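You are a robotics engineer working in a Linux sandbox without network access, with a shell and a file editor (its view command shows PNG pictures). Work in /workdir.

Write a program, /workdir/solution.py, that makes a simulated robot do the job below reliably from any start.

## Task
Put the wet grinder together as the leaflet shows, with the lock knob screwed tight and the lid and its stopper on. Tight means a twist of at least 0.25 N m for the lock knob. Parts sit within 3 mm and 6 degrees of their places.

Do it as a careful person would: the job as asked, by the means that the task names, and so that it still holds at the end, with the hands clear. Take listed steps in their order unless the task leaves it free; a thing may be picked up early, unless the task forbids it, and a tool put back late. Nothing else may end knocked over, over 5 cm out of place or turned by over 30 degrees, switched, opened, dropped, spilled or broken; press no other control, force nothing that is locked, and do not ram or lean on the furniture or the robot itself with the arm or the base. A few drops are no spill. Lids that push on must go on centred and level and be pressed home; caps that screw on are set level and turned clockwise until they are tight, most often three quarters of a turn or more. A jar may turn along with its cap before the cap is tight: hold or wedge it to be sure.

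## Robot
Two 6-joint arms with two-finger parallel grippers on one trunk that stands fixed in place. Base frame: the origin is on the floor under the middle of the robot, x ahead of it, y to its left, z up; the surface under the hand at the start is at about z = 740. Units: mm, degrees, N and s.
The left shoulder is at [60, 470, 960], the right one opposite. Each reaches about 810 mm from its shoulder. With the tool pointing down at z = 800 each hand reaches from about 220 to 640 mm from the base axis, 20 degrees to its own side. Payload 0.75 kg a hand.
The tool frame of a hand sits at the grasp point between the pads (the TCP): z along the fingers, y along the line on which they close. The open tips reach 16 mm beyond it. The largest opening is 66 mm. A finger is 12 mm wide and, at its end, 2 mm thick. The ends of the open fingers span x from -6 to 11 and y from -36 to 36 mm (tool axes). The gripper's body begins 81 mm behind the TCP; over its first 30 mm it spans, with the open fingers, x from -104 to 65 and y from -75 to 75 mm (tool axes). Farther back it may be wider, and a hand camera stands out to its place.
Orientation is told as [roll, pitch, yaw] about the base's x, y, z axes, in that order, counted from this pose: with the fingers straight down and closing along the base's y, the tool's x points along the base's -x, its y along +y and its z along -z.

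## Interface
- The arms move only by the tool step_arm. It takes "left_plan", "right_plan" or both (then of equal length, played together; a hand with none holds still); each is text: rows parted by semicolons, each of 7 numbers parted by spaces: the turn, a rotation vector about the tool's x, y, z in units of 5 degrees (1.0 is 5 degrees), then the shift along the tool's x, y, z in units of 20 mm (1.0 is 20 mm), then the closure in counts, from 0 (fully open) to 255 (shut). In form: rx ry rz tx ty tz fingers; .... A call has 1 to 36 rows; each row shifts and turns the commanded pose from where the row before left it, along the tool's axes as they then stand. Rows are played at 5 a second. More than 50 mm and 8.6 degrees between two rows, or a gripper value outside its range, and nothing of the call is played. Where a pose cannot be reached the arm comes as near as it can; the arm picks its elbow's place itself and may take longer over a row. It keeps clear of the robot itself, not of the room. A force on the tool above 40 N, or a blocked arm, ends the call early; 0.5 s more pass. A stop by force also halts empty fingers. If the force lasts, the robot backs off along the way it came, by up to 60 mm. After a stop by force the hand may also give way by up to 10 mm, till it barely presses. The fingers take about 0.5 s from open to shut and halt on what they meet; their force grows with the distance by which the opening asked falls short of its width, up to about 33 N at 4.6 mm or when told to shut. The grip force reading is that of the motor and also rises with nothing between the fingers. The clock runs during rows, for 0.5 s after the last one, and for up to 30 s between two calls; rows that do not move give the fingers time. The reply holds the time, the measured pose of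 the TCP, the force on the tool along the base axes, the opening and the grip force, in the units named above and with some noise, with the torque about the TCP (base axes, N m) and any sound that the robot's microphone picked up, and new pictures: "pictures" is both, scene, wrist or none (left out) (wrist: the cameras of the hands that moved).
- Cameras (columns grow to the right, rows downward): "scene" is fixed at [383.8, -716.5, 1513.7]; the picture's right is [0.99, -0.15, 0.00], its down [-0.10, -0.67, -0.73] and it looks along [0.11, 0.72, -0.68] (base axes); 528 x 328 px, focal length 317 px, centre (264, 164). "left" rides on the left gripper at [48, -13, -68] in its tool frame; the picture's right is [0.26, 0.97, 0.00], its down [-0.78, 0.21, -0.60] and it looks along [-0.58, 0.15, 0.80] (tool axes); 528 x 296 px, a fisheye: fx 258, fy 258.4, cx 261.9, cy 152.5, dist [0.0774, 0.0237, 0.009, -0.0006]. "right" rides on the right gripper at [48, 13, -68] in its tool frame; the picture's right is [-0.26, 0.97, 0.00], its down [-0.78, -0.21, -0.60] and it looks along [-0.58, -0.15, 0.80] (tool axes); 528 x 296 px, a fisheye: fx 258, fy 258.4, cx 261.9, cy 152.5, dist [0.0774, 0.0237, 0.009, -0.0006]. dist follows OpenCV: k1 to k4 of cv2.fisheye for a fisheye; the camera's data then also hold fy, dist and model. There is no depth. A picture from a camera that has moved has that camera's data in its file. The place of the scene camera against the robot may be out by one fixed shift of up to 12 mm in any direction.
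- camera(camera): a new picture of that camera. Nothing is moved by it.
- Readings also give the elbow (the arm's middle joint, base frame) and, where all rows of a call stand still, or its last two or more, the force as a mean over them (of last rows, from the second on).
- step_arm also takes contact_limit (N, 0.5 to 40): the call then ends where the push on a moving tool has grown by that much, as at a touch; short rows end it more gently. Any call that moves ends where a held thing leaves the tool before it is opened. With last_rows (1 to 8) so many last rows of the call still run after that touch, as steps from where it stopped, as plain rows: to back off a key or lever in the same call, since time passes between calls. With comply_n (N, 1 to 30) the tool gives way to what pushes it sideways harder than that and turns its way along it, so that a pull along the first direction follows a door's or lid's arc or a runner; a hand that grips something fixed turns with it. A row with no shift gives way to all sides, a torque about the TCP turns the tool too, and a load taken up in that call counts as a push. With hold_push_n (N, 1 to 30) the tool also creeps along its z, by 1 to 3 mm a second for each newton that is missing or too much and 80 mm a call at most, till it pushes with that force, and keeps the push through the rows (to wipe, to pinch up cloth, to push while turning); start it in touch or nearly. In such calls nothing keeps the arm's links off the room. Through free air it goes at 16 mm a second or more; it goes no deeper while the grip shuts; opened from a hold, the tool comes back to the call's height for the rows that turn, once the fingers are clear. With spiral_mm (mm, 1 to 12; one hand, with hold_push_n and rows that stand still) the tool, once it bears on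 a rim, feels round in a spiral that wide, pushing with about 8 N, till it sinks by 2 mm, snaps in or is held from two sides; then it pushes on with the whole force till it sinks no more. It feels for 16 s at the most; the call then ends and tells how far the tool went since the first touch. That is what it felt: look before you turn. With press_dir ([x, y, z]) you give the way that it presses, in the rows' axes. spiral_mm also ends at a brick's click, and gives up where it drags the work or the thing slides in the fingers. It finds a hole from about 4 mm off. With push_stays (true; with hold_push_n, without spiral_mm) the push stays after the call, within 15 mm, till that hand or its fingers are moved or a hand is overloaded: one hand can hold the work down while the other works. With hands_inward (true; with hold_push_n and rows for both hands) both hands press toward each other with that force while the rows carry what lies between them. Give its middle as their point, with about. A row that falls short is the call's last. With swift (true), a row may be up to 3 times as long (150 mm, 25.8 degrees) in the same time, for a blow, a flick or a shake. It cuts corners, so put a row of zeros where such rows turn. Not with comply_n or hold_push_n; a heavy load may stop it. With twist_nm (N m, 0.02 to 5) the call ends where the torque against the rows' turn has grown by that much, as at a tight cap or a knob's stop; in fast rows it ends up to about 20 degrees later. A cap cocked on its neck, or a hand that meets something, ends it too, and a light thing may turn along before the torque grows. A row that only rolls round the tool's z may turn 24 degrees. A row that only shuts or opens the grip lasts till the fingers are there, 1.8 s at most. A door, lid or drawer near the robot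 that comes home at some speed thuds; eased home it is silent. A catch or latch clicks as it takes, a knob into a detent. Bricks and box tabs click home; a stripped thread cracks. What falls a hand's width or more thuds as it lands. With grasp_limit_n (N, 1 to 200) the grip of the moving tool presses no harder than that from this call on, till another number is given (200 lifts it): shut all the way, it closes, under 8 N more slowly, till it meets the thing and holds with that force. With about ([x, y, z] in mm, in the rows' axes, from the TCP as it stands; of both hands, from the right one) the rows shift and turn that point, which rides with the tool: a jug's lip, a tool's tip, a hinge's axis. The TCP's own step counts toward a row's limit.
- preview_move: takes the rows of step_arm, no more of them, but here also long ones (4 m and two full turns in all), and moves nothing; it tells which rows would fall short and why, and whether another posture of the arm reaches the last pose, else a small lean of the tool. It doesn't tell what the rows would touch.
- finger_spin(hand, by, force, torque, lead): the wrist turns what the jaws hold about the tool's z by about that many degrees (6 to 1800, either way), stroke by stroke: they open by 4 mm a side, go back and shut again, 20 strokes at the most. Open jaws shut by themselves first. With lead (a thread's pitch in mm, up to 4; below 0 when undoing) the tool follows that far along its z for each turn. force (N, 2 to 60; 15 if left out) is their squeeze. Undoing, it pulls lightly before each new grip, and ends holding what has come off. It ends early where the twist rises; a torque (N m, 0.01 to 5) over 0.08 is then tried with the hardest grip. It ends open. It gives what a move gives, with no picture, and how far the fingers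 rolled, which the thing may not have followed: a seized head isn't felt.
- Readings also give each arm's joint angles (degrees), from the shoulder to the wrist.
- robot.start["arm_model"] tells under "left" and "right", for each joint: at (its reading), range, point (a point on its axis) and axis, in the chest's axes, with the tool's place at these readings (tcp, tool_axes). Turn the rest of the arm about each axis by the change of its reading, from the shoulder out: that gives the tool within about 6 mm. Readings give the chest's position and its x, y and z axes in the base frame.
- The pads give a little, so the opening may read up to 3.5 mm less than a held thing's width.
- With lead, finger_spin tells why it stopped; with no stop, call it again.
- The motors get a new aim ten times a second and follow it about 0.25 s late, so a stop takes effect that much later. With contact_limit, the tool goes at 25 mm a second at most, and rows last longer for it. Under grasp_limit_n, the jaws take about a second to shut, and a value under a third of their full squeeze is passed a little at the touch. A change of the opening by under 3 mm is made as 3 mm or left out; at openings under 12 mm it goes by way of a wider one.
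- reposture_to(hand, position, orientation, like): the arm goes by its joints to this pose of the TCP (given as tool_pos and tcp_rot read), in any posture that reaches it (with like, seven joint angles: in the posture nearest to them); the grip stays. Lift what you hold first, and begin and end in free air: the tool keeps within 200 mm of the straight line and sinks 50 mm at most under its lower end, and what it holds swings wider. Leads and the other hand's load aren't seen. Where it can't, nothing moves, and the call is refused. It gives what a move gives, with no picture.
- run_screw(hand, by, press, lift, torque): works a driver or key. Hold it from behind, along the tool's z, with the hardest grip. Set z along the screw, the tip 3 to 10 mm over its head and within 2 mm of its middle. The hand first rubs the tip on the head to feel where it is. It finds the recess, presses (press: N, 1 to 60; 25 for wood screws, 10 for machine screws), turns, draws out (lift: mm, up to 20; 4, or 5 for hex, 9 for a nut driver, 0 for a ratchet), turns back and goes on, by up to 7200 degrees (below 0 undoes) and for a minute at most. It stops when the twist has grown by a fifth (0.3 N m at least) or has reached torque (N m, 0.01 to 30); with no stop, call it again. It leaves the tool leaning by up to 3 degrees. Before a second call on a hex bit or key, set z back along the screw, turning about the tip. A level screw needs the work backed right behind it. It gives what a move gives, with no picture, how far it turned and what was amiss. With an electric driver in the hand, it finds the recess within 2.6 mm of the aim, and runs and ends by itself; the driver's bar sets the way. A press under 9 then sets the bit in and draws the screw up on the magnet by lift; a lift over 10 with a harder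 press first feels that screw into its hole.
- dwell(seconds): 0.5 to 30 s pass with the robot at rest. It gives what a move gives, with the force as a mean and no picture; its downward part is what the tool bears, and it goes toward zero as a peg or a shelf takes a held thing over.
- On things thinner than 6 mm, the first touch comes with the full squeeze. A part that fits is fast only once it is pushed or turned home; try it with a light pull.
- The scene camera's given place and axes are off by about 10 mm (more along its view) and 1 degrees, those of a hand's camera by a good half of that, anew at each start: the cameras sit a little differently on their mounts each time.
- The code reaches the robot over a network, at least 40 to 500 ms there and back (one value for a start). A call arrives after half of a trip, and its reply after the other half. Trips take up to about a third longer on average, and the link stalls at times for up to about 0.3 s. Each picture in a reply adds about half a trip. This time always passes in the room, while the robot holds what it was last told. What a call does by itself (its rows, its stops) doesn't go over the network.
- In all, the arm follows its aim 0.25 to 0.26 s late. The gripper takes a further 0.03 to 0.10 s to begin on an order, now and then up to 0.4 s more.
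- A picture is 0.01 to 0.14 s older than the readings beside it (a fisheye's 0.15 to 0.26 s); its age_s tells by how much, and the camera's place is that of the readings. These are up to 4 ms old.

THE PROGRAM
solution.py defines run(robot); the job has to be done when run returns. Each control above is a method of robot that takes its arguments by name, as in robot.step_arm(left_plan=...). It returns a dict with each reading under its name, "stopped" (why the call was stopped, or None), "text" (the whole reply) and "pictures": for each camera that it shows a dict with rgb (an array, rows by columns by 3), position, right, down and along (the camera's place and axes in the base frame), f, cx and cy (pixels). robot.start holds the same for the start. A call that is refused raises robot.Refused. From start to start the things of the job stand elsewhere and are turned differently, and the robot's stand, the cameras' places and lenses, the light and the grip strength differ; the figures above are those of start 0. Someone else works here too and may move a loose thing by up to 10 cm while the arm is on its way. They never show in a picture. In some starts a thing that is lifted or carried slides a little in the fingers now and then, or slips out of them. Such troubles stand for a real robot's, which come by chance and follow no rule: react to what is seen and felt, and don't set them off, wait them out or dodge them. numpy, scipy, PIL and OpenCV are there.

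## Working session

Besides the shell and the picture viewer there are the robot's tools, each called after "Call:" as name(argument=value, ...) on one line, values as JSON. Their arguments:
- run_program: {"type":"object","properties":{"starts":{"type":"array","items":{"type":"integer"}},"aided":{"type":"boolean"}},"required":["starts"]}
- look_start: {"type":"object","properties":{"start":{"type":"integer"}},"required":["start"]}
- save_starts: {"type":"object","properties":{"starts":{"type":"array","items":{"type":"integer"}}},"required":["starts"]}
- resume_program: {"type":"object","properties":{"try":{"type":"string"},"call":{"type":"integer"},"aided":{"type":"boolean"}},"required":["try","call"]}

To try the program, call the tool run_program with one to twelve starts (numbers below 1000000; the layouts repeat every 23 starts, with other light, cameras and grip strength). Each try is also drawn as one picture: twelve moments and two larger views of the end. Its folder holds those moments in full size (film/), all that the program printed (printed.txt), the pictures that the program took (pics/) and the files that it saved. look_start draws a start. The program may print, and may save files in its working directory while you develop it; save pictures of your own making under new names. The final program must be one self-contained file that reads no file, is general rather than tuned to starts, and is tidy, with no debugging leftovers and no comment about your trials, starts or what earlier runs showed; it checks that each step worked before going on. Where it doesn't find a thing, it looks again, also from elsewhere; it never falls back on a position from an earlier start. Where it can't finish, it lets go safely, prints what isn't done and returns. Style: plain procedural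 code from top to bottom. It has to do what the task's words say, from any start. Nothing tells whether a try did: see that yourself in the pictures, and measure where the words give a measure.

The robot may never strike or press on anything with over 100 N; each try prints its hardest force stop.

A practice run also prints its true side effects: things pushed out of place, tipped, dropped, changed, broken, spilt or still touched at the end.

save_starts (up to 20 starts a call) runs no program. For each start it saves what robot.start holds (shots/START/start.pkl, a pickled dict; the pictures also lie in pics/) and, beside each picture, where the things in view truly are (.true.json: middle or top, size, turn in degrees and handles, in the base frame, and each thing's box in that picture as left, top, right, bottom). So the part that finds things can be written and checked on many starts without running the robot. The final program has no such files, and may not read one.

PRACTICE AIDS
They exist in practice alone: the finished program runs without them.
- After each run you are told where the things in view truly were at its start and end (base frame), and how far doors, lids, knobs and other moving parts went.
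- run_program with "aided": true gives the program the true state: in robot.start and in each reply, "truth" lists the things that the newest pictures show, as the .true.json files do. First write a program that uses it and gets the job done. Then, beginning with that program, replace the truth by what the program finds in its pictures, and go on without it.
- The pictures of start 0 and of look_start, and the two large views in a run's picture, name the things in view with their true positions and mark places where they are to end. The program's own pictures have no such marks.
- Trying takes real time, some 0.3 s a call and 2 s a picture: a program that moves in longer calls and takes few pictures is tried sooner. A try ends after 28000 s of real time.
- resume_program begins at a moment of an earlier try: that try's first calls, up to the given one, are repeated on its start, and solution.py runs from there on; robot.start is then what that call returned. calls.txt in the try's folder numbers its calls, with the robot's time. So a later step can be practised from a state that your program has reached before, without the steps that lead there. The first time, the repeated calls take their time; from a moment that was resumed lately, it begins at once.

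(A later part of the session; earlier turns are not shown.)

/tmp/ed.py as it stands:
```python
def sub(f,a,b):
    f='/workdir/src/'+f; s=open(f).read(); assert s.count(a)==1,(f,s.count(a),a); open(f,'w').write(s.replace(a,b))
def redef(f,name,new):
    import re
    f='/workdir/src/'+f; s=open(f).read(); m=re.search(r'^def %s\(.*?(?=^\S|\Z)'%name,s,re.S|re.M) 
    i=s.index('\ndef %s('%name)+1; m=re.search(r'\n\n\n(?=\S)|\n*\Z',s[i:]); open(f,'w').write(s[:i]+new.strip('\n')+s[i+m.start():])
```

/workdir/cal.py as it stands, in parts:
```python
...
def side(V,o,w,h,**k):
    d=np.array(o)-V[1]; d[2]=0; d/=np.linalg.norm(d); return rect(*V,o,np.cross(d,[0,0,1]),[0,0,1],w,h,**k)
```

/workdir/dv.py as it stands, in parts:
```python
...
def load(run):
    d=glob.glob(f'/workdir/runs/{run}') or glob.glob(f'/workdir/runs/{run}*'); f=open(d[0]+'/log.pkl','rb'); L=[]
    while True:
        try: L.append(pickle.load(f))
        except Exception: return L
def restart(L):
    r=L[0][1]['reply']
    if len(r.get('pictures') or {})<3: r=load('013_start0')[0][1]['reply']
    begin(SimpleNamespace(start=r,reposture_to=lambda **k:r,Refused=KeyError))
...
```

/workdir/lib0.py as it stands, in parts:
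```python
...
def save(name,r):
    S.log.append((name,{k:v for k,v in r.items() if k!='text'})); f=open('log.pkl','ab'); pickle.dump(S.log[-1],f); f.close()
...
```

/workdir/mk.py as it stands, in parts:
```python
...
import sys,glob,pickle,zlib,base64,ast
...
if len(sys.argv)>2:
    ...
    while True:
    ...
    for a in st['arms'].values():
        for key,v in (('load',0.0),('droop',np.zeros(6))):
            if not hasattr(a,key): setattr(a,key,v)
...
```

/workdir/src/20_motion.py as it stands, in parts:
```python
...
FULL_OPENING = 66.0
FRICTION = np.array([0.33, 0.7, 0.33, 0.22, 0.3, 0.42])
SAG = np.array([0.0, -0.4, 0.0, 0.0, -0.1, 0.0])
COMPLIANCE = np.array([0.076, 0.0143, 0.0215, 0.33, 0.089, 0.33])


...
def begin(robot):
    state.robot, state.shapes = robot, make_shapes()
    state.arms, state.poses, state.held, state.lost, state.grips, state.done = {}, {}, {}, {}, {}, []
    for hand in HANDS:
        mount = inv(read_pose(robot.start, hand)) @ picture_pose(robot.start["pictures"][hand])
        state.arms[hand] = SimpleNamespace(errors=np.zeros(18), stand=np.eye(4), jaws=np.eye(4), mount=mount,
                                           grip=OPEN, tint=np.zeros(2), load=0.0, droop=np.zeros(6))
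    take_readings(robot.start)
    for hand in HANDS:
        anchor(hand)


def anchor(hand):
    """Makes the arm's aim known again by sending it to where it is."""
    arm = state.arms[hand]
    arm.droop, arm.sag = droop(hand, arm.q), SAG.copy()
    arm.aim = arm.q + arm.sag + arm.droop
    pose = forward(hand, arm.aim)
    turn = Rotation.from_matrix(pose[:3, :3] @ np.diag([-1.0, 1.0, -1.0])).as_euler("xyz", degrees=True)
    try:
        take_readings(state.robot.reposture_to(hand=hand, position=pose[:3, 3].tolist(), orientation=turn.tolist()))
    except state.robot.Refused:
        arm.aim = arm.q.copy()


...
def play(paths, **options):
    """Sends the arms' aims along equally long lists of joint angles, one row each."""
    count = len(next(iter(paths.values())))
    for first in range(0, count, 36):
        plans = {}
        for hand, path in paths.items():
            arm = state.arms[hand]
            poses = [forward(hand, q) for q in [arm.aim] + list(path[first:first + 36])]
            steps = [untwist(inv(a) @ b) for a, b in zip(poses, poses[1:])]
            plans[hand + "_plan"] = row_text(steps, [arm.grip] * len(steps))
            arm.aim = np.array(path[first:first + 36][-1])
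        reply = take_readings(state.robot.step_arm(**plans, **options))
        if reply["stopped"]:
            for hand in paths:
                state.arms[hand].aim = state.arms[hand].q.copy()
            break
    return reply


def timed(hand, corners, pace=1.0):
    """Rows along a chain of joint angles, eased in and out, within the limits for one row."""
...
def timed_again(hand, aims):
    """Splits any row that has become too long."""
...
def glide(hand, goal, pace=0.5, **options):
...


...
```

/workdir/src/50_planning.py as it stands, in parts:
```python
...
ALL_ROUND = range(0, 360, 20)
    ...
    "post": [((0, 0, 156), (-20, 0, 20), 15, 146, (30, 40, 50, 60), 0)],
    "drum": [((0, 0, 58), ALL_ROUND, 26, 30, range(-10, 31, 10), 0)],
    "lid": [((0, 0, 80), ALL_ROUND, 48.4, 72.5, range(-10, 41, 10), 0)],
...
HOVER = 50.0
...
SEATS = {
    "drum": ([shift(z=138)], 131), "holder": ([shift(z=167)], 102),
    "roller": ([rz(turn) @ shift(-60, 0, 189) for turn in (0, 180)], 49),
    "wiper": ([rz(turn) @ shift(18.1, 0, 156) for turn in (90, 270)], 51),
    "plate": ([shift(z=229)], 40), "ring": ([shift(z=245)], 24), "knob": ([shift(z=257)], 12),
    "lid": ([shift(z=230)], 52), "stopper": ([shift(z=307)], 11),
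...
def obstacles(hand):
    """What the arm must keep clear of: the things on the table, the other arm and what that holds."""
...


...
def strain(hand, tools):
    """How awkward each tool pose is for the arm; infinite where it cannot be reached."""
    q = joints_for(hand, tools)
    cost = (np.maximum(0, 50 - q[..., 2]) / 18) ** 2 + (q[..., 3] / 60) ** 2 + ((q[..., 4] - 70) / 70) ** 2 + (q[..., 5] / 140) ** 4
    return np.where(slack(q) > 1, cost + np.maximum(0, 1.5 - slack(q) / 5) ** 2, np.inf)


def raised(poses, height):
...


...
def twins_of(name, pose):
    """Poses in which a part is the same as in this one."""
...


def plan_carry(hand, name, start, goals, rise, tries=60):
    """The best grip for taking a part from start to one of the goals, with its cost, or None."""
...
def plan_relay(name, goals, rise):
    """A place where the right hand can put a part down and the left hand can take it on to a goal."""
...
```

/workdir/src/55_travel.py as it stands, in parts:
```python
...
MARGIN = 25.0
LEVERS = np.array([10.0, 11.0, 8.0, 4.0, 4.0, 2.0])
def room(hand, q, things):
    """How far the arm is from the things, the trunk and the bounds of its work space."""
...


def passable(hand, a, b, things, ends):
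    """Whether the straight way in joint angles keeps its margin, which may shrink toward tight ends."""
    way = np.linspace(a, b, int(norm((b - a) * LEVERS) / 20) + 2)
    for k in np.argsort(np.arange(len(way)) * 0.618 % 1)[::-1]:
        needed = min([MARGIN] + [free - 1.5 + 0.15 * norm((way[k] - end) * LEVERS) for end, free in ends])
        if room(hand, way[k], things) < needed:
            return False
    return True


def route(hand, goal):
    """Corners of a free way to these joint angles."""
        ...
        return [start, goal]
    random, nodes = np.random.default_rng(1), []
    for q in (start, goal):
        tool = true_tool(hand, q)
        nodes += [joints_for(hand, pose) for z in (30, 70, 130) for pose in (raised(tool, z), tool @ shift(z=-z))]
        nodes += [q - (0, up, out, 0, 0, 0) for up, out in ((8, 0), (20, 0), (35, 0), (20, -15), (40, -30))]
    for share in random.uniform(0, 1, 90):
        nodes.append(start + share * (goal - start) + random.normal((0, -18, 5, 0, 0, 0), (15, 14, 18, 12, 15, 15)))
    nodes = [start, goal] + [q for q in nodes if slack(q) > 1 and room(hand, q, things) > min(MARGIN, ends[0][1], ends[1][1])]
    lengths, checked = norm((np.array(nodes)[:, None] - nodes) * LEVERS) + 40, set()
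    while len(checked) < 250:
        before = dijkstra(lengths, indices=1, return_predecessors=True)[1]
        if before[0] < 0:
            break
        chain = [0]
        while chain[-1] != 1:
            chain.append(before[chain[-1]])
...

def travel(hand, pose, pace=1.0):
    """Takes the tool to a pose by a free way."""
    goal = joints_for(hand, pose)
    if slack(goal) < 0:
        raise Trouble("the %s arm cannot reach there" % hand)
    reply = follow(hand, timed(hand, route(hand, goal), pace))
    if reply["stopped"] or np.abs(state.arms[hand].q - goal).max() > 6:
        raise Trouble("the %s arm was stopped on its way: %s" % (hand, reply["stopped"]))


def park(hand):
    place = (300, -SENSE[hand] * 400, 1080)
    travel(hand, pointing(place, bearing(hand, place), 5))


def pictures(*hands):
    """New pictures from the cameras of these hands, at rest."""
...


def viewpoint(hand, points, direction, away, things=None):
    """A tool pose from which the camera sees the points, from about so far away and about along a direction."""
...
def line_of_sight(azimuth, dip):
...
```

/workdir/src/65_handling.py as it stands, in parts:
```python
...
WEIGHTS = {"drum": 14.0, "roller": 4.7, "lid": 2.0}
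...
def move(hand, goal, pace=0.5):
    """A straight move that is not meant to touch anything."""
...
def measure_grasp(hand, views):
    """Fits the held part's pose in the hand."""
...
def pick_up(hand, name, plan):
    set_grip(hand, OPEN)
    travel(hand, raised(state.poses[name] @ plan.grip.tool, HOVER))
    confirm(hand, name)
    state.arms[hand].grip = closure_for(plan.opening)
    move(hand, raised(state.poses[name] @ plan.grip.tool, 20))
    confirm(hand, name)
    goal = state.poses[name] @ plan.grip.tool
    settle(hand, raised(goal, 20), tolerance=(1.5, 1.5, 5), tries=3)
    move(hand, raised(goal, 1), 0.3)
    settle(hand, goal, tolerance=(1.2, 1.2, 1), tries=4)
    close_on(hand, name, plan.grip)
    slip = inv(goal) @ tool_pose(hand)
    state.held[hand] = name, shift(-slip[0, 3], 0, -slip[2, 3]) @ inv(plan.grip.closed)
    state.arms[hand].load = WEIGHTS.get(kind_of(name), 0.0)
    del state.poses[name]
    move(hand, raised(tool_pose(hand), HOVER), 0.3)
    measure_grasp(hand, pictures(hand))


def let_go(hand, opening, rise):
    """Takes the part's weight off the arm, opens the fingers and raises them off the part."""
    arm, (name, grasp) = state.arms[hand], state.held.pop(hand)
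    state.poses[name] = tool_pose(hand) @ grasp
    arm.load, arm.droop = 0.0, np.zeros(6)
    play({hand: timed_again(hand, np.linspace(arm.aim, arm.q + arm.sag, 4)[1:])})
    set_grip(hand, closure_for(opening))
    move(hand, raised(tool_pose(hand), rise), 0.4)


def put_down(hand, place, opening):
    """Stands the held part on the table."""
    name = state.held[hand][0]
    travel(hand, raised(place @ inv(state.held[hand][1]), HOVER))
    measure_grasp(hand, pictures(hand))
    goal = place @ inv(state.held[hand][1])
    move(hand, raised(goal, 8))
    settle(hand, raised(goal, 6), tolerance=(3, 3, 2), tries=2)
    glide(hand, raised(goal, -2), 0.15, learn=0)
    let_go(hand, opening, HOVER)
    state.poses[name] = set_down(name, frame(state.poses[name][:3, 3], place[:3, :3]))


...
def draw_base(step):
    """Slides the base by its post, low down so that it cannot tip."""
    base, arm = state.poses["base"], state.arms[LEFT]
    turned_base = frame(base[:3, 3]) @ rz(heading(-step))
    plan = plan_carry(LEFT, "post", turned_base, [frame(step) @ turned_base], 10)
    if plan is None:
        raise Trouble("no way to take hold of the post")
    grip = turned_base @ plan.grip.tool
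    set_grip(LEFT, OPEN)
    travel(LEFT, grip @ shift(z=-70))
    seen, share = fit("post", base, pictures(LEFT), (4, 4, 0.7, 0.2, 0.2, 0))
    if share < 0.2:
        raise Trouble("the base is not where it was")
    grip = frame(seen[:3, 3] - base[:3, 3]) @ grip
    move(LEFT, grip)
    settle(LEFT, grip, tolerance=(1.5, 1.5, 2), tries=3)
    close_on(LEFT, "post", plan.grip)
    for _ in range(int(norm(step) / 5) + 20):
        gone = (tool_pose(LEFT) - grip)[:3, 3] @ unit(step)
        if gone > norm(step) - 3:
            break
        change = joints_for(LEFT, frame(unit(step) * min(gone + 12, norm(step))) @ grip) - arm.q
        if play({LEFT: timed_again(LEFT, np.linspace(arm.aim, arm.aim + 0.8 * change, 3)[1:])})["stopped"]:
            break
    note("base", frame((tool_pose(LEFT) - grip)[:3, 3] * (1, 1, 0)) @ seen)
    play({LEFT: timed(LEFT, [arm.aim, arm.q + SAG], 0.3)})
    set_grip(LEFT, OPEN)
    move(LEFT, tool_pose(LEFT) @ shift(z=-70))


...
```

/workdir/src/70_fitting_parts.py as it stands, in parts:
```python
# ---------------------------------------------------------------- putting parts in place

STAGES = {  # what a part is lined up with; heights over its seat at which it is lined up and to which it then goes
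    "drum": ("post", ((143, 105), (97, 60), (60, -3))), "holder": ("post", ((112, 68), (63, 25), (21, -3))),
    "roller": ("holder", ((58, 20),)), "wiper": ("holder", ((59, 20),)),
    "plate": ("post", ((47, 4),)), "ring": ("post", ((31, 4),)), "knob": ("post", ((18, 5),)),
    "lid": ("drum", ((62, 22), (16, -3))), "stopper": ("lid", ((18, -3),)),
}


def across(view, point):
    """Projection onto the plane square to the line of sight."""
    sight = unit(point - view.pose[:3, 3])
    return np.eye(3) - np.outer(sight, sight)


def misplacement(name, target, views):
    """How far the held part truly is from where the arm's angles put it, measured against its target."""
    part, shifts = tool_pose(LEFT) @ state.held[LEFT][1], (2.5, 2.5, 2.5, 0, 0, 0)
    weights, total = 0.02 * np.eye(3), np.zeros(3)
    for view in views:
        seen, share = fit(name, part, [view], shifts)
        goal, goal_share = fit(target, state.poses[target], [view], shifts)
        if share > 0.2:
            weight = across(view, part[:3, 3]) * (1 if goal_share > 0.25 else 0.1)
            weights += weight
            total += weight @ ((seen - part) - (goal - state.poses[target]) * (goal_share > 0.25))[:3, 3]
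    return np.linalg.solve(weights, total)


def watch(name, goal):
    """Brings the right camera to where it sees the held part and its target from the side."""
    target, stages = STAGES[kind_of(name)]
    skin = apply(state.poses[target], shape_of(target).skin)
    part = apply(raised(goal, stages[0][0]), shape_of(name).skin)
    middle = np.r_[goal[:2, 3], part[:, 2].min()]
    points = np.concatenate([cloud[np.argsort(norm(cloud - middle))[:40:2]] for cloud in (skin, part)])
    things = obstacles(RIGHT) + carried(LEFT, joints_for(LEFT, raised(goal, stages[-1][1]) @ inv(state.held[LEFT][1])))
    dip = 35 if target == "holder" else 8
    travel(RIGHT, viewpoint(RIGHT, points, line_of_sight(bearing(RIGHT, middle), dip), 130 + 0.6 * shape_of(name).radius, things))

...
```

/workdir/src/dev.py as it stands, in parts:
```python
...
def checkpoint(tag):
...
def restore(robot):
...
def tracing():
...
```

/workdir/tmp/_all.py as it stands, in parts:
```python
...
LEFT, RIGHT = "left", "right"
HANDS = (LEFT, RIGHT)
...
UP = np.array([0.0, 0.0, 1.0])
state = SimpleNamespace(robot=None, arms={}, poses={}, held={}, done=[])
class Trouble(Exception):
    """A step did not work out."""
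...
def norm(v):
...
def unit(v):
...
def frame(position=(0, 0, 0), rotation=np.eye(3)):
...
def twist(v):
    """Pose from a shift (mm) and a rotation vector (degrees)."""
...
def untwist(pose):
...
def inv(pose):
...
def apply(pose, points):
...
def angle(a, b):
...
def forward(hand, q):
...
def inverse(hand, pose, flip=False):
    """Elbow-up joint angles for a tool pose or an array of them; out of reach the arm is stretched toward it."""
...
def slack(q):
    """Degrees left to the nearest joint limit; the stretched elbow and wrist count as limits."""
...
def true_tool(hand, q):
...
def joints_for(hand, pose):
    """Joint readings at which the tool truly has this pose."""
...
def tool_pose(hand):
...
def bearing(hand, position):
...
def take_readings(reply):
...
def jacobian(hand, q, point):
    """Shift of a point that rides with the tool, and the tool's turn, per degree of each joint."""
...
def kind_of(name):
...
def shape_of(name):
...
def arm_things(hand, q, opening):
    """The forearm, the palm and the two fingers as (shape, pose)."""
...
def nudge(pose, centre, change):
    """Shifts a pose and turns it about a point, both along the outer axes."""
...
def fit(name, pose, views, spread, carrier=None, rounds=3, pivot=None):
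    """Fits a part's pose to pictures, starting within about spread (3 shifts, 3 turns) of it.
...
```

View /workdir/tmp/a.png

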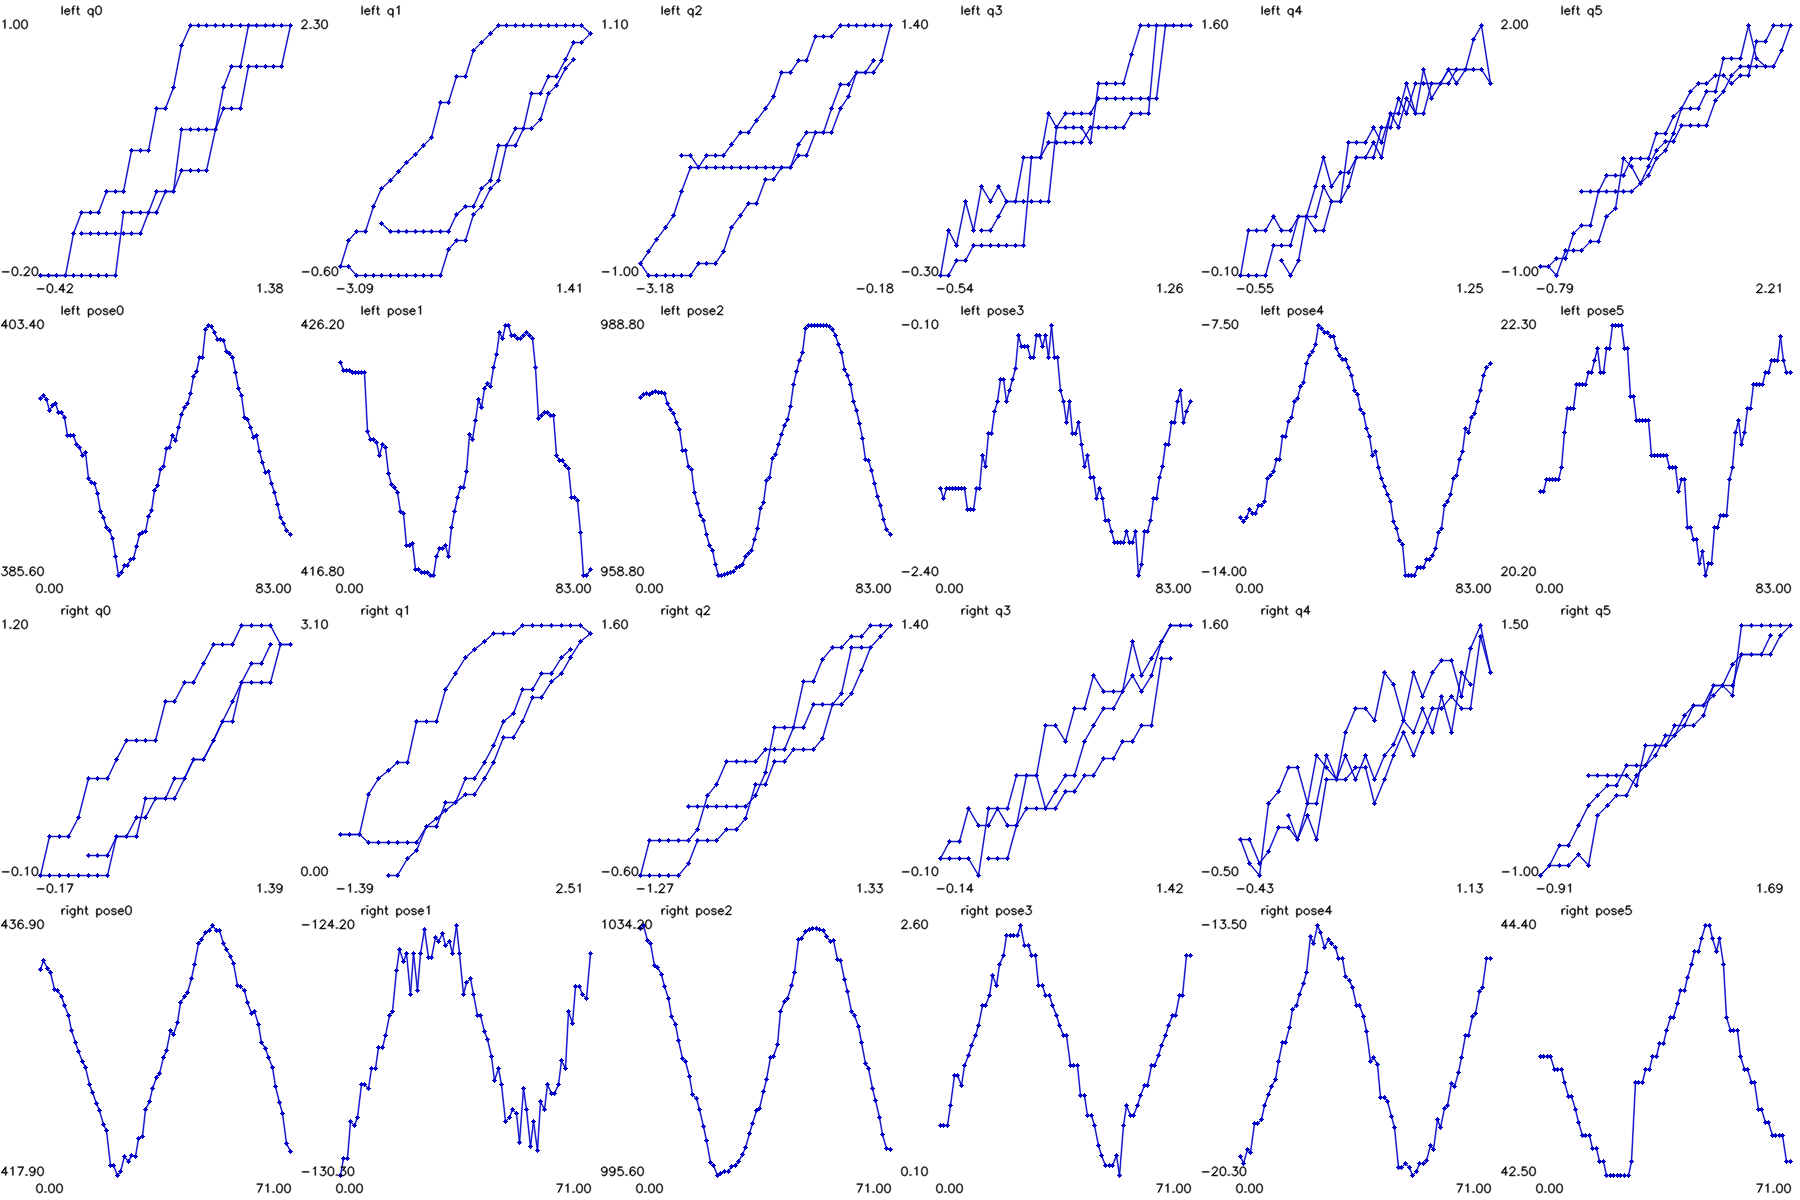

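```bash
cd /workdir && cat > /tmp/t4.py <<'E'
exec(open('/workdir/dv.py').read())
D=[]
for run in sorted(glob.glob('runs/01[2345]_*')):
    run=run.split('/')[1]; L=load(run); restart(L); prev=None; load_=0; sgn={h:np.zeros(6) for h in HANDS}
    if run.startswith('015'): load_=14
    for n,k in L[1:]:
        r=k['reply']
        if 'left_tool_pos' not in r: continue
        if r['stopped']: break
        q0={h:state.arms[h].q.copy() for h in HANDS}; take_readings(r)
        for h in HANDS:
            A=state.arms[h]
            if n!='step_arm' or h+'_plan' not in k['args'] or h not in k['aims']: continue
            rows=np.array([x.split() for x in k['args'][h+'_plan'].split(';')],float)
            holding=rows[-1,6]==255; drum=holding and 23.5<A.opening<26.5 and tool_pose(h)[2,3]>830
            if holding and not drum: continue
            P=forward(h,k['aims'][h]); last=k['aims'][h]-inverse(h,P@inv(twist(np.r_[rows[-1,3:6]*20,rows[-1,:3]*5])))
            d=A.q-q0[h]; s=np.sign(last)*((np.abs(d)>0.08)&(np.sign(d)==np.sign(last))&(np.abs(last)>0.02))
            if np.abs(k['aims'][h]-A.q).max()<6 and np.any(s):
                D.append(np.r_[k['aims'][h]-A.q,s,jacobian(h,A.q,(0,0,-150))[2],jacobian(h,A.q,(0,0,15))[2]*14*drum,np.abs(last),len(rows),int(run[:3]),int(run.split('start')[1]),h=='left'])
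np.save('/tmp/D.npy',np.array(D))
E
OMP_NUM_THREADS=1 python3 /tmp/t4.py; cat > /tmp/t5.py <<'E'
import numpy as np; np.set_printoptions(precision=3,suppress=True,linewidth=200)
D=np.load('/tmp/D.npy'); print(D.shape)
for nm,sel in (('all',np.ones(len(D),bool)),('short',D[:,30]<=3),('long',D[:,30]>3)):
  print(nm)
  for j in range(6):
    m=(D[:,6+j]!=0)&sel; lag,s,g,w=D[m,j],D[m,6+j],D[m,12+j],D[m,18+j]
    X=np.c_[np.ones(m.sum()),g,w,s,s*abs(g),s*abs(w)]; W=np.ones(len(X))
    for it in range(8):
        c=np.linalg.solve(X.T*W@X+1e-3*np.eye(6),X.T*W@lag); r=lag-X@c; W=1/(1+(r/0.3)**2)
    print(j,m.sum(),c,'mad %.2f'%(1.48*np.median(abs(r))),'g range',np.percentile(g,[5,50,95]).round(1))
m=(D[:,7]!=0)
for st in np.unique(D[:,32]):
  o=[]
  for j in (0,1,2):
    m=(D[:,6+j]!=0)&(D[:,32]==st)&(D[:,20]==0)&(D[:,30]>3); c=np.linalg.lstsq(np.c_[np.ones(m.sum()),D[m,6+j]],D[m,j],rcond=None)[0]; o+=list(c)
  print(st,np.array(o).round(2))
E
python3 /tmp/t5.py
```

```text
(667, 34)
all
0 526 [0.018 0.    0.    0.304 0.    0.   ] mad 0.13 g range [0. 0. 0.]
1 542 [ 0.19   0.151  0.014 -0.035  0.09   0.005] mad 0.17 g range [-10.   -7.   -4.4]
2 558 [ 0.114  0.156  0.015  0.212  0.056 -0.   ] mad 0.24 g range [-5.7 -5.2 -4.6]
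3 512 [-0.004  0.631  0.039  0.123 -0.114 -0.02 ] mad 0.17 g range [-0.2  0.   0.4]
4 566 [ 0.074  0.351  0.037  0.136 -0.065 -0.012] mad 0.22 g range [-0.5 -0.1  0. ]
5 587 [-0.001  0.     0.     0.348  0.     0.   ] mad 0.30 g range [0. 0. 0.]
short
0 55 [0.034 0.    0.    0.227 0.    0.   ] mad 0.12 g range [0. 0. 0.]
1 91 [0.393 0.2   0.013 0.215 0.056 0.004] mad 0.13 g range [-8.7 -5.5 -5.4]
2 71 [ 3.039  0.644  0.019 -2.771  0.537  0.005] mad 0.13 g range [-5.5 -5.2 -3.4]
3 67 [-0.008  0.64   0.044  0.069 -0.223 -0.012] mad 0.13 g range [-0.1 -0.   0.2]
4 88 [-0.173 -0.337  0.025 -0.021  0.299 -0.005] mad 0.14 g range [-0.3 -0.2 -0.1]
5 97 [0.02  0.    0.    0.054 0.    0.   ] mad 0.18 g range [0. 0. 0.]
long
0 471 [0.017 0.    0.    0.313 0.    0.   ] mad 0.13 g range [0. 0. 0.]
1 451 [ 0.15   0.144  0.014 -0.055  0.093  0.004] mad 0.16 g range [-10.   -7.   -4.4]
2 487 [0.394 0.21  0.01  0.015 0.096 0.01 ] mad 0.24 g range [-5.7 -5.2 -4.6]
3 445 [-0.002  0.622 -0.013  0.13  -0.12   0.013] mad 0.17 g range [-0.2  0.   0.4]
4 478 [ 0.085  0.302  0.013  0.142 -0.013 -0.013] mad 0.22 g range [-0.5 -0.1  0. ]
5 490 [0.014 0.    0.    0.394 0.    0.   ] mad 0.25 g range [0. 0. 0.]
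0.0 [-0.06  0.32 -0.74  0.37 -0.62  0.48]
6.0 [ 0.07  0.25 -0.77  0.46 -0.68  0.49]
7.0 [-0.04  0.35 -0.81  0.32 -0.5   0.39]
9.0 [ 0.03  0.34 -0.87  0.5  -0.79  0.47]
10.0 [ 0.04  0.27 -0.65  0.36 -0.75  0.55]
11.0 [ 0.02  0.39 -0.8   0.42 -0.55  0.55]
12.0 [ 0.07  0.24 -0.71  0.43 -0.7   0.53]
13.0 [ 0.04  0.27 -0.68  0.45 -0.75  0.54]
16.0 [ 0.05  0.3  -0.88  0.57 -0.71  0.56]
17.0 [ 0.04  0.28 -0.76  0.45 -0.74  0.52]
18.0 [-0.02  0.33 -0.83  0.53 -0.84  0.52]
19.0 [ 0.01  0.31 -0.71  0.38 -0.76  0.57]
20.0 [-0.02  0.39 -0.71  0.41 -0.66  0.51]
```

```bash
cd /workdir && cat > /tmp/t6.py <<'E'
exec(open('/workdir/dv.py').read())
D=[]
for run in ('013_start0','013_start16','013_start18','014_start0','015_start0'):
    L=load(run); restart(L)
    for n,k in L[1:]:
        r=k['reply']
        if 'left_tool_pos' not in r: continue
        if r['stopped']: break
        take_readings(r)
        for h in HANDS:
            A=state.arms[h]
            if n=='step_arm' and h+'_plan' in k['args']:
                J=jacobian(h,A.q,(0,0,0)); tau=J[:3].T@A.force+np.radians(J[3:]).T@A.torque*1000
                D.append(np.r_[k['aims'][h]-A.q,tau,jacobian(h,A.q,(0,0,-150))[2]])
D=np.array(D)
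for j in range(6):
    X=np.c_[D[:,6+j],np.ones(len(D)),D[:,12+j]]; c=np.linalg.lstsq(X,D[:,j],rcond=None)[0]
    X2=np.c_[D[:,j],np.ones(len(D)),D[:,12+j]]; c2=np.linalg.lstsq(X2,D[:,6+j],rcond=None)[0]
    print(j,'%.4f %.2f %.3f'%tuple(c),'res %.2f'%np.std(D[:,j]-X@c),'inverse fit %.4f'%(1/c2[0]),'range',D[:,j].min().round(1),D[:,j].max().round(1))
E
OMP_NUM_THREADS=1 python3 /tmp/t6.py
```

```text
0 -0.0406 0.06 0.000 res 0.33 inverse fit -0.0494 range -3.6 5.1
1 -0.0107 -0.21 0.096 res 0.66 inverse fit -0.0348 range -4.6 0.2
2 -0.0113 -0.52 0.033 res 0.35 inverse fit -0.0149 range -2.9 0.6
3 -0.0275 0.01 0.748 res 0.24 inverse fit -0.0844 range -1.0 1.5
4 -0.0039 -0.06 0.035 res 0.30 inverse fit -0.0372 range -0.9 1.1
5 -0.1636 -0.06 0.000 res 0.28 inverse fit -0.3834 range -1.0 0.9
```

```bash
cd /workdir && cat > /tmp/e1.py <<'E'
exec(open('/tmp/ed.py').read())
F='20_motion.py'
sub(F,'''FRICTION = np.array([0.33, 0.7, 0.33, 0.22, 0.3, 0.42])
SAG = np.array([0.0, -0.4, 0.0, 0.0, -0.1, 0.0])
COMPLIANCE = np.array([0.076, 0.0143, 0.0215, 0.33, 0.089, 0.33])
''','''SAG = np.array([(0, 0.19, 0.11, 0, 0.07, 0), (0, 0.15, 0.156, 0.6, 0.35, 0)])
FRICTION = np.array([(0.28, 0, 0.1, 0.12, 0.12, 0.25), (0, 0.085, 0.055, 0, 0, 0)])
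COMPLIANCE = np.array([0.05, 0.014, 0.017, 0.05, 0.035, 0.3])
JERK = np.array([0.11, 0.06, 0.06, 0.11, 0.09, 0.1])
JOINT_SETS = [np.flatnonzero([n >> j & 1 for j in range(6)]) for n in range(1, 64)]
''')
sub(F,"load=0.0, droop=np.zeros(6))","load=0.0, bias=np.zeros((2, 6)))")
redef(F,'anchor','''
def anchor(hand):
    """Makes the arm's aim known again by sending it to where it is."""
    arm = state.arms[hand]
    arm.aim, arm.anchored = arm.q + band(hand, arm.q).mean(0), True
    pose = forward(hand, arm.aim)
    turn = Rotation.from_matrix(pose[:3, :3] @ np.diag([-1.0, 1.0, -1.0])).as_euler("xyz", degrees=True)
    try:
        take_readings(state.robot.reposture_to(hand=hand, position=pose[:3, 3].tolist(), orientation=turn.tolist()))
    except state.robot.Refused:
        arm.aim, arm.anchored = arm.q.copy(), False
''')
sub(F,'''                state.arms[hand].aim = state.arms[hand].q.copy()
''','''                state.arms[hand].aim, state.arms[hand].anchored = state.arms[hand].q.copy(), False
''')
redef(F,'droop','''
def band(hand, q):
    """A joint sticks while its aim leads it by something between these two bounds, set by weight and friction."""
    arm = state.arms[hand]
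    lever, droop = jacobian(hand, q, (0, 0, -150))[2], arm.load * COMPLIANCE * jacobian(hand, q, (0, 0, 15))[2]
    friction = FRICTION[0] + FRICTION[1] * np.abs(lever) + 0.33 * np.abs(droop)
    return SAG[0] + SAG[1] * lever + droop + np.outer((-1, 1), friction) + arm.bias


def set_load(hand, weight):
    state.arms[hand].load, state.arms[hand].bias = weight, np.zeros((2, 6))
''')
redef(F,'follow','''
def follow(hand, path, **options):
    """Takes the arm along joint angles, aiming ahead of them by what weight and friction hold back."""
    arm = state.arms[hand]
    lead, aims = arm.aim - arm.q, []
    for before, q in zip([arm.q] + list(path), path):
        bounds = band(hand, q)
        lead = np.clip(np.clip(lead, *bounds) + 5 * (q - before), *bounds)
        aims.append(q + lead)
    return play({hand: timed_again(hand, aims)}, **options)


def relax(hand):
    """Eases the aims to where the arm bears its load and presses on nothing."""
    arm = state.arms[hand]
    play({hand: timed_again(hand, np.linspace(arm.aim, arm.q + band(hand, arm.q).mean(0), 4)[1:])})
''')
redef(F,'settle','''
def offset(hand, goal, point):
    """The shift of a point that rides with the tool, and the turn, that are left to a goal."""
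    pose = tool_pose(hand)
    return np.r_[apply(goal, point) - apply(pose, point), untwist(goal @ inv(pose))[3:]]


def step_toward(hand, goal, point, tolerance):
    """One short step by as few of the sticking joints as will do; a joint that did not follow is pushed a little harder."""
    arm, scale = state.arms[hand], np.r_[tolerance, 1.2, 1.2, 1.2]
    levers = jacobian(hand, arm.q, point)
    miss, slopes, best = offset(hand, goal, point) / scale, levers / scale[:, None], (np.inf, None)
    for joints in JOINT_SETS:
        change = np.zeros(6)
        change[joints] = np.linalg.lstsq(slopes[:, joints], miss, rcond=None)[0]
        cost = np.sum((slopes @ change - miss) ** 2) + np.sum((JERK * slopes)[:, joints] ** 2)
        best = min(best, (cost, change), key=lambda choice: choice[0])
    change, before = best[1], arm.q
    (low, high), most = band(hand, arm.q), 0.3 + 4 * COMPLIANCE * norm(levers[:3].T)
    lead = np.clip(arm.aim - arm.q, low - most, high + most)
    lead = np.where(change > 0, np.maximum(lead + 0.7 * change, high + change - 0.05), lead)
    lead = np.where(change < 0, np.minimum(lead + 0.7 * change, low + change + 0.05), lead)
    if change[0] == 0:
        lead[0] = 0
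    if play({hand: timed_again(hand, [arm.q + lead])})["stopped"]:
        relax(hand)
        raise Trouble("the %s arm met something" % hand)
    followed = np.outer((-1, 1), np.sign(change)).clip(0) * ((arm.q - before) * np.sign(change) > np.maximum(0.15, 0.7 * np.abs(change)))
    arm.bias = np.clip(arm.bias + 0.35 * followed * (arm.aim - arm.q - band(hand, arm.q)), -0.5, 0.5)


def settle(hand, goal, point=(0, 0, 0), tolerance=(0.6, 0.6, 1.5), tries=8):
    """Brings a point of the tool to its place."""
    for _ in range(tries):
        miss = offset(hand, goal, point) / np.r_[tolerance, 1.2, 1.2, 1.2]
        if max(norm(miss[:2]), np.abs(miss).max()) < 1:
            break
        step_toward(hand, goal, point, tolerance)


def push_of(hand):
    """How hard the tool presses down, told by how far shoulder and elbow lag behind their aims."""
    arm = state.arms[hand]
    beyond = arm.aim - arm.q - band(hand, arm.q)[1]
    return np.max(beyond[1:3] / (COMPLIANCE * np.maximum(-jacobian(hand, arm.q, (0, 0, 0))[2], 2))[1:3])


def descend(hand, goal, point=(0, 0, 0), step=4.0, push=4.0, tolerance=0.6):
    """Lowers the tool straight to a goal in short steps; returns how far above it something holds it up, else 0."""
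    height, stalls = -offset(hand, goal, point)[2], 0
    while height > 0.4 * step:
        step_toward(hand, raised(goal, max(height - step, 0)), point, (tolerance, tolerance, 0.3 * step))
        before, height = height, -offset(hand, goal, point)[2]
        stalls = stalls + 1 if before - height < 0.3 * min(step, before) else 0
        if stalls and push_of(hand) > push or stalls > 5:
            return height
    return 0.0
''')
F='50_planning.py'
sub(F,"(np.maximum(0, 50 - q[..., 2]) / 18) ** 2","(np.maximum(0, 68 - q[..., 2]) / 22) ** 2")
sub(F,'"drum": [((0, 0, 58), ALL_ROUND, 26, 30, range(-10, 31, 10), 0)]','"drum": [((0, 0, 54), ALL_ROUND, 26, 30, (20, 25), 0)]')
F='55_travel.py'
redef(F,'passable','''
def righted(hand, q, allowed):
    """Joint angles changed so that a heavy part, which would swing in the fingers, leans no more than allowed."""
    if not state.arms[hand].load:
        return q
    tool = true_tool(hand, q)
    axis = (tool @ state.held[hand][1])[:3, 2]
    return joints_for(hand, nudge(tool, tool[:3, 3], np.r_[0, 0, 0, unit(np.cross(axis, UP)) * max(0, angle(axis, UP) - allowed)]))


def way_between(hand, a, b):
    """Joint angles along the straight way from a to b."""
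    allowed = max(angle((true_tool(hand, q) @ state.held[hand][1])[:3, 2], UP) for q in (a, b)) + 2 if hand in state.held else 0
    return np.array([righted(hand, q, allowed) for q in np.linspace(a, b, int(norm((b - a) * LEVERS) / 20) + 2)])


def passable(hand, a, b, things, ends):
    """Whether the way between two sets of joint angles keeps its margin, which may shrink toward tight ends."""
    way = way_between(hand, a, b)
    if slack(way).min() < min(0, slack(a), slack(b)) - 0.1 or np.abs(np.diff(way, axis=0)).max() > 15:
        return False
    for k in np.argsort(np.arange(len(way)) * 0.618 % 1)[::-1]:
        needed = min([MARGIN] + [free - 1.5 + 0.15 * norm((way[k] - end) * LEVERS) for end, free in ends])
        if room(hand, way[k], things) < needed:
            return False
    return True
''')
sub(F,'''    nodes = [start, goal] + [q for q in nodes if slack(q) > 1''','''    nodes = [righted(hand, q, 1) for q in nodes]
    nodes = [start, goal] + [q for q in nodes if slack(q) > 1''')
redef(F,'travel','''
def travel(hand, pose, pace=1.0):
    """Takes the tool to a pose by a free way."""
    arm, goal = state.arms[hand], joints_for(hand, pose)
    if slack(goal) < 0:
        raise Trouble("the %s arm cannot reach there" % hand)
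    if not arm.anchored:
        anchor(hand)
    corners = route(hand, goal)
    way = np.concatenate([way_between(hand, a, b) for a, b in zip(corners, corners[1:])])
    reply = follow(hand, timed(hand, way, pace * (0.6 if arm.load else 1)))
    if reply["stopped"] or np.abs(arm.q - goal).max() > 6:
        relax(hand)
        raise Trouble("the %s arm was stopped on its way" % hand)
''')
F='65_handling.py'
sub(F,'''    state.arms[hand].load = WEIGHTS.get(kind_of(name), 0.0)
''','''    set_load(hand, WEIGHTS.get(kind_of(name), 0.0))
''')
sub(F,'''    arm, (name, grasp) = state.arms[hand], state.held.pop(hand)
    state.poses[name] = tool_pose(hand) @ grasp
    arm.load, arm.droop = 0.0, np.zeros(6)
    play({hand: timed_again(hand, np.linspace(arm.aim, arm.q + arm.sag, 4)[1:])})
''','''    name, grasp = state.held.pop(hand)
    state.poses[name] = tool_pose(hand) @ grasp
    set_load(hand, 0.0)
    relax(hand)
''')
sub(F,'''    move(hand, raised(goal, 8))
    settle(hand, raised(goal, 6), tolerance=(3, 3, 2), tries=2)
    glide(hand, raised(goal, -2), 0.15, learn=0)
''','''    move(hand, raised(goal, 14))
    descend(hand, raised(goal, -5), step=3, push=3, tolerance=2)
''')
sub(F,"    play({LEFT: timed(LEFT, [arm.aim, arm.q + SAG], 0.3)})\n","    relax(LEFT)\n")
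sub(F,'''    move(hand, raised(goal, 1), 0.3)
    settle(hand, goal, tolerance=(1.2, 1.2, 1), tries=4)
''','''    descend(hand, goal, step=5, tolerance=1.0)
    settle(hand, goal, tolerance=(1.2, 1.2, 1), tries=4)
''')
open('/workdir/src/70_fitting_parts.py','w').write('''# ---------------------------------------------------------------- putting parts in place

STAGES = {  # what a part is lined up with, its point that goes in, heights over its seat at which it may catch, height to go to
    "drum": ("post", (0, 0, 0), (131, 90), -5), "holder": ("post", (0, 0, 45), (102, 57, 45, 16), -4),
    "roller": ("holder", (38, 0, 0), (49,), 20), "wiper": ("holder", (4, 0, 22), (51,), 20),
    "plate": ("post", (0, 0, 0), (40,), 3), "ring": ("post", (0, 0, 0), (24,), 3), "knob": ("post", (0, 0, 0), (12,), -3),
    "lid": ("drum", (0, 0, 0), (52, 5), -5), "stopper": ("lid", (0, 0, 0), (11,), -4),
}
APPROACH = 25.0


def sharpness(view, point, radius):
    """How well a picture tells a thing's place: fully across the line of sight, along it by the thing's size."""
    way = point - view.pose[:3, 3]
    return np.eye(3) - np.outer(unit(way), unit(way)) * (1 - 0.5 * min(1, radius / norm(way)) ** 2)


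def misplacement(name, target, views):
    """How far the held part truly is from where the arm's angles put it, measured against its target."""
    part, shifts = tool_pose(LEFT) @ state.held[LEFT][1], (2.5, 2.5, 2.5, 0, 0, 0)
    weights, total = 0.01 * np.eye(3), np.zeros(3)
    for view in views:
        seen, share = fit(name, part, [view], shifts)
        goal, goal_share = fit(target, state.poses[target], [view], shifts)
        if share > 0.2 and (goal_share > 0.25 or view.hand == RIGHT):
            weight = sharpness(view, part[:3, 3], shape_of(name).radius) * (1 if goal_share > 0.25 else 0.2)
            weights += weight
            total += weight @ ((seen - part) - (goal - state.poses[target]) * (goal_share > 0.25))[:3, 3]
    return np.linalg.solve(weights, total)


def watch(name, goal):
    """Brings the right camera to where it sees the held part and its target from the side."""
    target, point, catches, low = STAGES[kind_of(name)]
    skin = apply(state.poses[target], shape_of(target).skin)
    part = apply(raised(goal, catches[0] + 8), shape_of(name).skin)
    middle = apply(raised(goal, catches[0]), (point[0], 0, 0))
    points = np.concatenate([cloud[np.argsort(norm(cloud - middle))[:40:2]] for cloud in (skin, part)])
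    things = obstacles(RIGHT) + arm_things(LEFT, joints_for(LEFT, raised(goal, low) @ inv(state.held[LEFT][1])), FULL_OPENING)
    dip = 35 if target == "holder" else 0 if name == "drum" else 8
    travel(RIGHT, viewpoint(RIGHT, points, line_of_sight(bearing(RIGHT, middle), dip), 130 + 0.8 * shape_of(name).radius, things))


def lower_into_place(name, goal):
    """Lines the held part up by both cameras and lowers it; where it catches it is raised a little and tried again."""
    target, point, catches, low = STAGES[kind_of(name)]
    error = np.zeros(3)

    def tool_at(height):
        return frame(-error) @ raised(goal, height) @ inv(state.held[LEFT][1]), apply(state.held[LEFT][1], point)

    travel(LEFT, tool_at(catches[0] + APPROACH)[0])
    watch(name, goal)
    for height in (catches[0] + 16, catches[0] + 8):
        descend(LEFT, *tool_at(height))
        views = pictures(LEFT, RIGHT)
        measure_grasp(LEFT, views)
        error = misplacement(name, target, views)
        print("   error", error)
    checkpoint(name + " lined up")
    for catch, below in zip(catches, catches[1:] + (None,)):
        for attempt in range(8):
            settle(LEFT, *tool_at(catch + 3), (0.4, 0.4, 1.5))
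            print("   [%d] at %d miss" % (state.robot.n, catch), offset(LEFT, *tool_at(catch + 3)))
            short = descend(LEFT, *tool_at(max(catch - 5, low)), step=2, tolerance=0.4)
            print("   [%d] short %.1f push %.1f" % (state.robot.n, short, push_of(LEFT)), offset(LEFT, *tool_at(catch - 5)))
            if not short or short + max(catch - 5, low) < 2:
                break
        else:
            raise Trouble("the %s does not go into its place" % name)
        short = descend(LEFT, *tool_at(below + 5 if below else low), push=6, tolerance=0.8)
        print("   [%d] on: short %.1f push %.1f" % (state.robot.n, short, push_of(LEFT)), offset(LEFT, *tool_at(0)))
    measure_grasp(LEFT, pictures(LEFT, RIGHT))


def seat_poses(name):
    """The poses in which a part sits on the base."""
    seats = SEATS[kind_of(name)][0]
    return twins_of(name, state.poses["base"] @ seats[name.endswith("2")])


def fetch(name):
    _, _, catches, low = STAGES[kind_of(name)]
    low = max(low, 0)
    goals, rise = [raised(goal, low) for goal in seat_poses(name)], catches[0] + APPROACH - low
    plan = plan_carry(LEFT, name, state.poses[name], goals, rise)
    if plan is None:
        relay = plan_relay(name, goals, rise)
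        if relay is None:
            raise Trouble("no way to fetch the %s" % name)
        park(LEFT)
        pick_up(RIGHT, name, relay)
        put_down(RIGHT, relay.goal, relay.release)
        park(RIGHT)
        checkpoint(name + " relayed")
        plan = plan_carry(LEFT, name, state.poses[name], goals, rise)
    park(RIGHT)
    pick_up(LEFT, name, plan)
    state.goal, state.release = raised(plan.goal, -low), plan.release
    checkpoint(name + " held")


def mount(name):
    if LEFT not in state.held:
        fetch(name)
    lower_into_place(name, state.goal)
    let_go(LEFT, state.release, HOVER)
    state.poses[name] = state.goal
    fit(name, state.goal, pictures(LEFT, RIGHT), (2, 2, 5, 2, 2, 2))
    checkpoint(name + " on")


''')
E
python3 /tmp/e1.py && sed -i "s/(('load',0.0),('droop',np.zeros(6)))/(('load',0.0),('bias',np.zeros((2,6))),('anchored',True))/" mk.py && grep -n "sag\|droop\|learn" src/*.py | grep -v "^src/20" ; cat > /tmp/main.py <<'E'
def run(robot):
    restore(robot); tracing()
    for name in ('drum','holder','roller 1','roller 2'):
        mount(name)
E
python3 mk.py 014_start0 base
```

```text
call 75
```

Call:
resume_program(try="014_start0", call=75)

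```text
start 0: the program crashed; ended at 251 s after 67 calls; force stops 0; side effects: none; picture: runs/016_start0/film.png
truly, at the start (base frame, mm): grinder base middle [500.0, 86.0, 875.0], turned -76.0 degrees; grinder drum middle [390.0, 421.0, 795.0], turned 86.0 degrees; roller holder middle [680.0, -166.0, 771.0], turned 92.0 degrees; stone roller middle [419.0, -137.0, 782.0], turned -90.0 degrees; batter wiper middle [390.0, -368.0, 785.0], turned -90.0 degrees; stone roller middle [419.0, -242.0, 782.0], turned -90.0 degrees; batter wiper middle [450.0, -368.0, 785.0], turned -90.0 degrees; pressure plate middle [576.0, -198.0, 756.0], turned 180.0 degrees; buffer ring middle [736.0, -302.0, 746.0], turned -155.0 degrees; grinder lid middle [645.0, 496.0, 792.0], turned 73.0 degrees; lid stopper middle [508.0, -305.0, 763.0], turned 90.0 degrees; lock knob middle [643.0, -360.0, 752.0], turned 77.0 degrees; draining board middle [490.0, -260.0, 751.0], turned -90.0 degrees
truly, at the end (base frame, mm): grinder base middle [437.0, 142.0, 875.0], turned -94.0 degrees; grinder drum middle [440.0, 141.0, 926.0], turned 39.0 degrees; roller holder middle [680.0, -166.0, 771.0], turned 92.0 degrees; stone roller middle [419.0, -137.0, 782.0], turned -90.0 degrees; batter wiper middle [390.0, -368.0, 785.0], turned -90.0 degrees; stone roller middle [419.0, -242.0, 782.0], turned -90.0 degrees; batter wiper middle [450.0, -368.0, 785.0], turned -90.0 degrees; pressure plate middle [576.0, -198.0, 756.0], turned 180.0 degrees; buffer ring middle [736.0, -302.0, 746.0], turned -155.0 degrees; grinder lid middle [645.0, 496.0, 792.0], turned 73.0 degrees; lid stopper middle [508.0, -305.0, 763.0], turned 90.0 degrees; lock knob middle [643.0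, -360.0, 752.0], turned 77.0 degrees; draining board middle [510.0, 414.0, 744.0], turned -94.0 degrees; draining board middle [490.0, -260.0, 751.0], turned -90.0 degrees
m in confirm by l: 0.49 d [-0.1  0.1 -0.4  0.  -0.1 -0. ]
   [88] close_on left drum opening 25.1
   [90] fit drum in measure_grasp by l: 0.46 d [ 0.6  0.2  2.1  0.2 -0.1 -0. ]
== drum held: call 90 t 198 cpu 1
   [95] fit drum in measure_grasp by lr: 0.46 d [-0.1  0.8 -0.4  1.4  0.2 -0.5]
   [95] fit drum in misplacement by l: 0.44 d [-0.6  0.1  0.4 -0.  -0.   0. ]
   [95] fit post in misplacement by l: 0.00 d [0. 0. 0. 0. 0. 0.]
   [95] fit drum in misplacement by r: 0.50 d [ 0.5  0.7 -0.   0.   0.  -0. ]
   [95] fit post in misplacement by r: 0.67 d [ 0.3  0.1  0.7 -0.   0.  -0. ]
   error [ 0.16  0.52 -0.69]
   [98] fit drum in measure_grasp by lr: 0.41 d [ 0.1  0.2 -0.2 -0.1  0.1 -0.1]
   [98] fit drum in misplacement by l: 0.43 d [-0.9 -0.3  0.5 -0.  -0.   0. ]
   [98] fit post in misplacement by l: 0.00 d [0. 0. 0. 0. 0. 0.]
   [98] fit drum in misplacement by r: 0.44 d [ 0.6  1.5 -0.2  0.  -0.  -0. ]
   [98] fit post in misplacement by r: 0.67 d [ 0.5  0.1  0.5  0.   0.  -0. ]
   error [ 0.04  1.29 -0.65]
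== drum lined up: call 98 t 212 cpu 3
   [106] at 131 miss [-0.13 -0.73  2.32  0.14 -1.06  0.06]
   [108] short 0.0 push 3.2 [-1.43  0.85  9.09  0.21 -1.44 -0.61]
   [110] on: short 0.0 push 0.3 [ -0.72   0.33 -87.73  -0.09  -1.39   0.26]
   [118] at 90 miss [ 0.16  0.3   3.78  0.15 -1.53 -0.04]
   [119] short 0.0 push -0.5 [ 0.06 -0.99  0.01 -0.3  -1.73  0.05]
   [137] on: short 3.8 push 7.1 [-0.27 -0.29  1.17  1.24 -0.68  0.18]
   [138] fit drum in measure_grasp by lr: 0.51 d [-1.3 -0.3  0.5 -1.3  0.1  0.5]
   [142] fit drum in mount by lr: 0.57 d [ 0.6 -1.   0.   0.1 -0.  -0.2]
== drum on: call 142 t 250 cpu 3
Traceback (most recent call last):
  File "solution.py", line 1853, in run
    mount(name)
    ~~~~~^^^^^^
  File "solution.py", line 1804, in mount
    fetch(name)
    ~~~~~^^^^^^
  File "solution.py", line 1790, in fetch
    park(LEFT)
    ~~~~^^^^^^
  File "solution.py", line 1416, in park
    travel(hand, pointing(place, bearing(hand, place), 5))
    ~~~~~~^^^^^^^^^^^^^^^^^^^^^^^^^^^^^^^^^^^^^^^^^^^^^^^^
  File "solution.py", line 1406, in travel
    corners = route(hand, goal)
  File "solution.py", line 1396, in route
    raise Trouble("no free way for the %s arm" % hand)
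<run_path>.Trouble: no free way for the left arm
```

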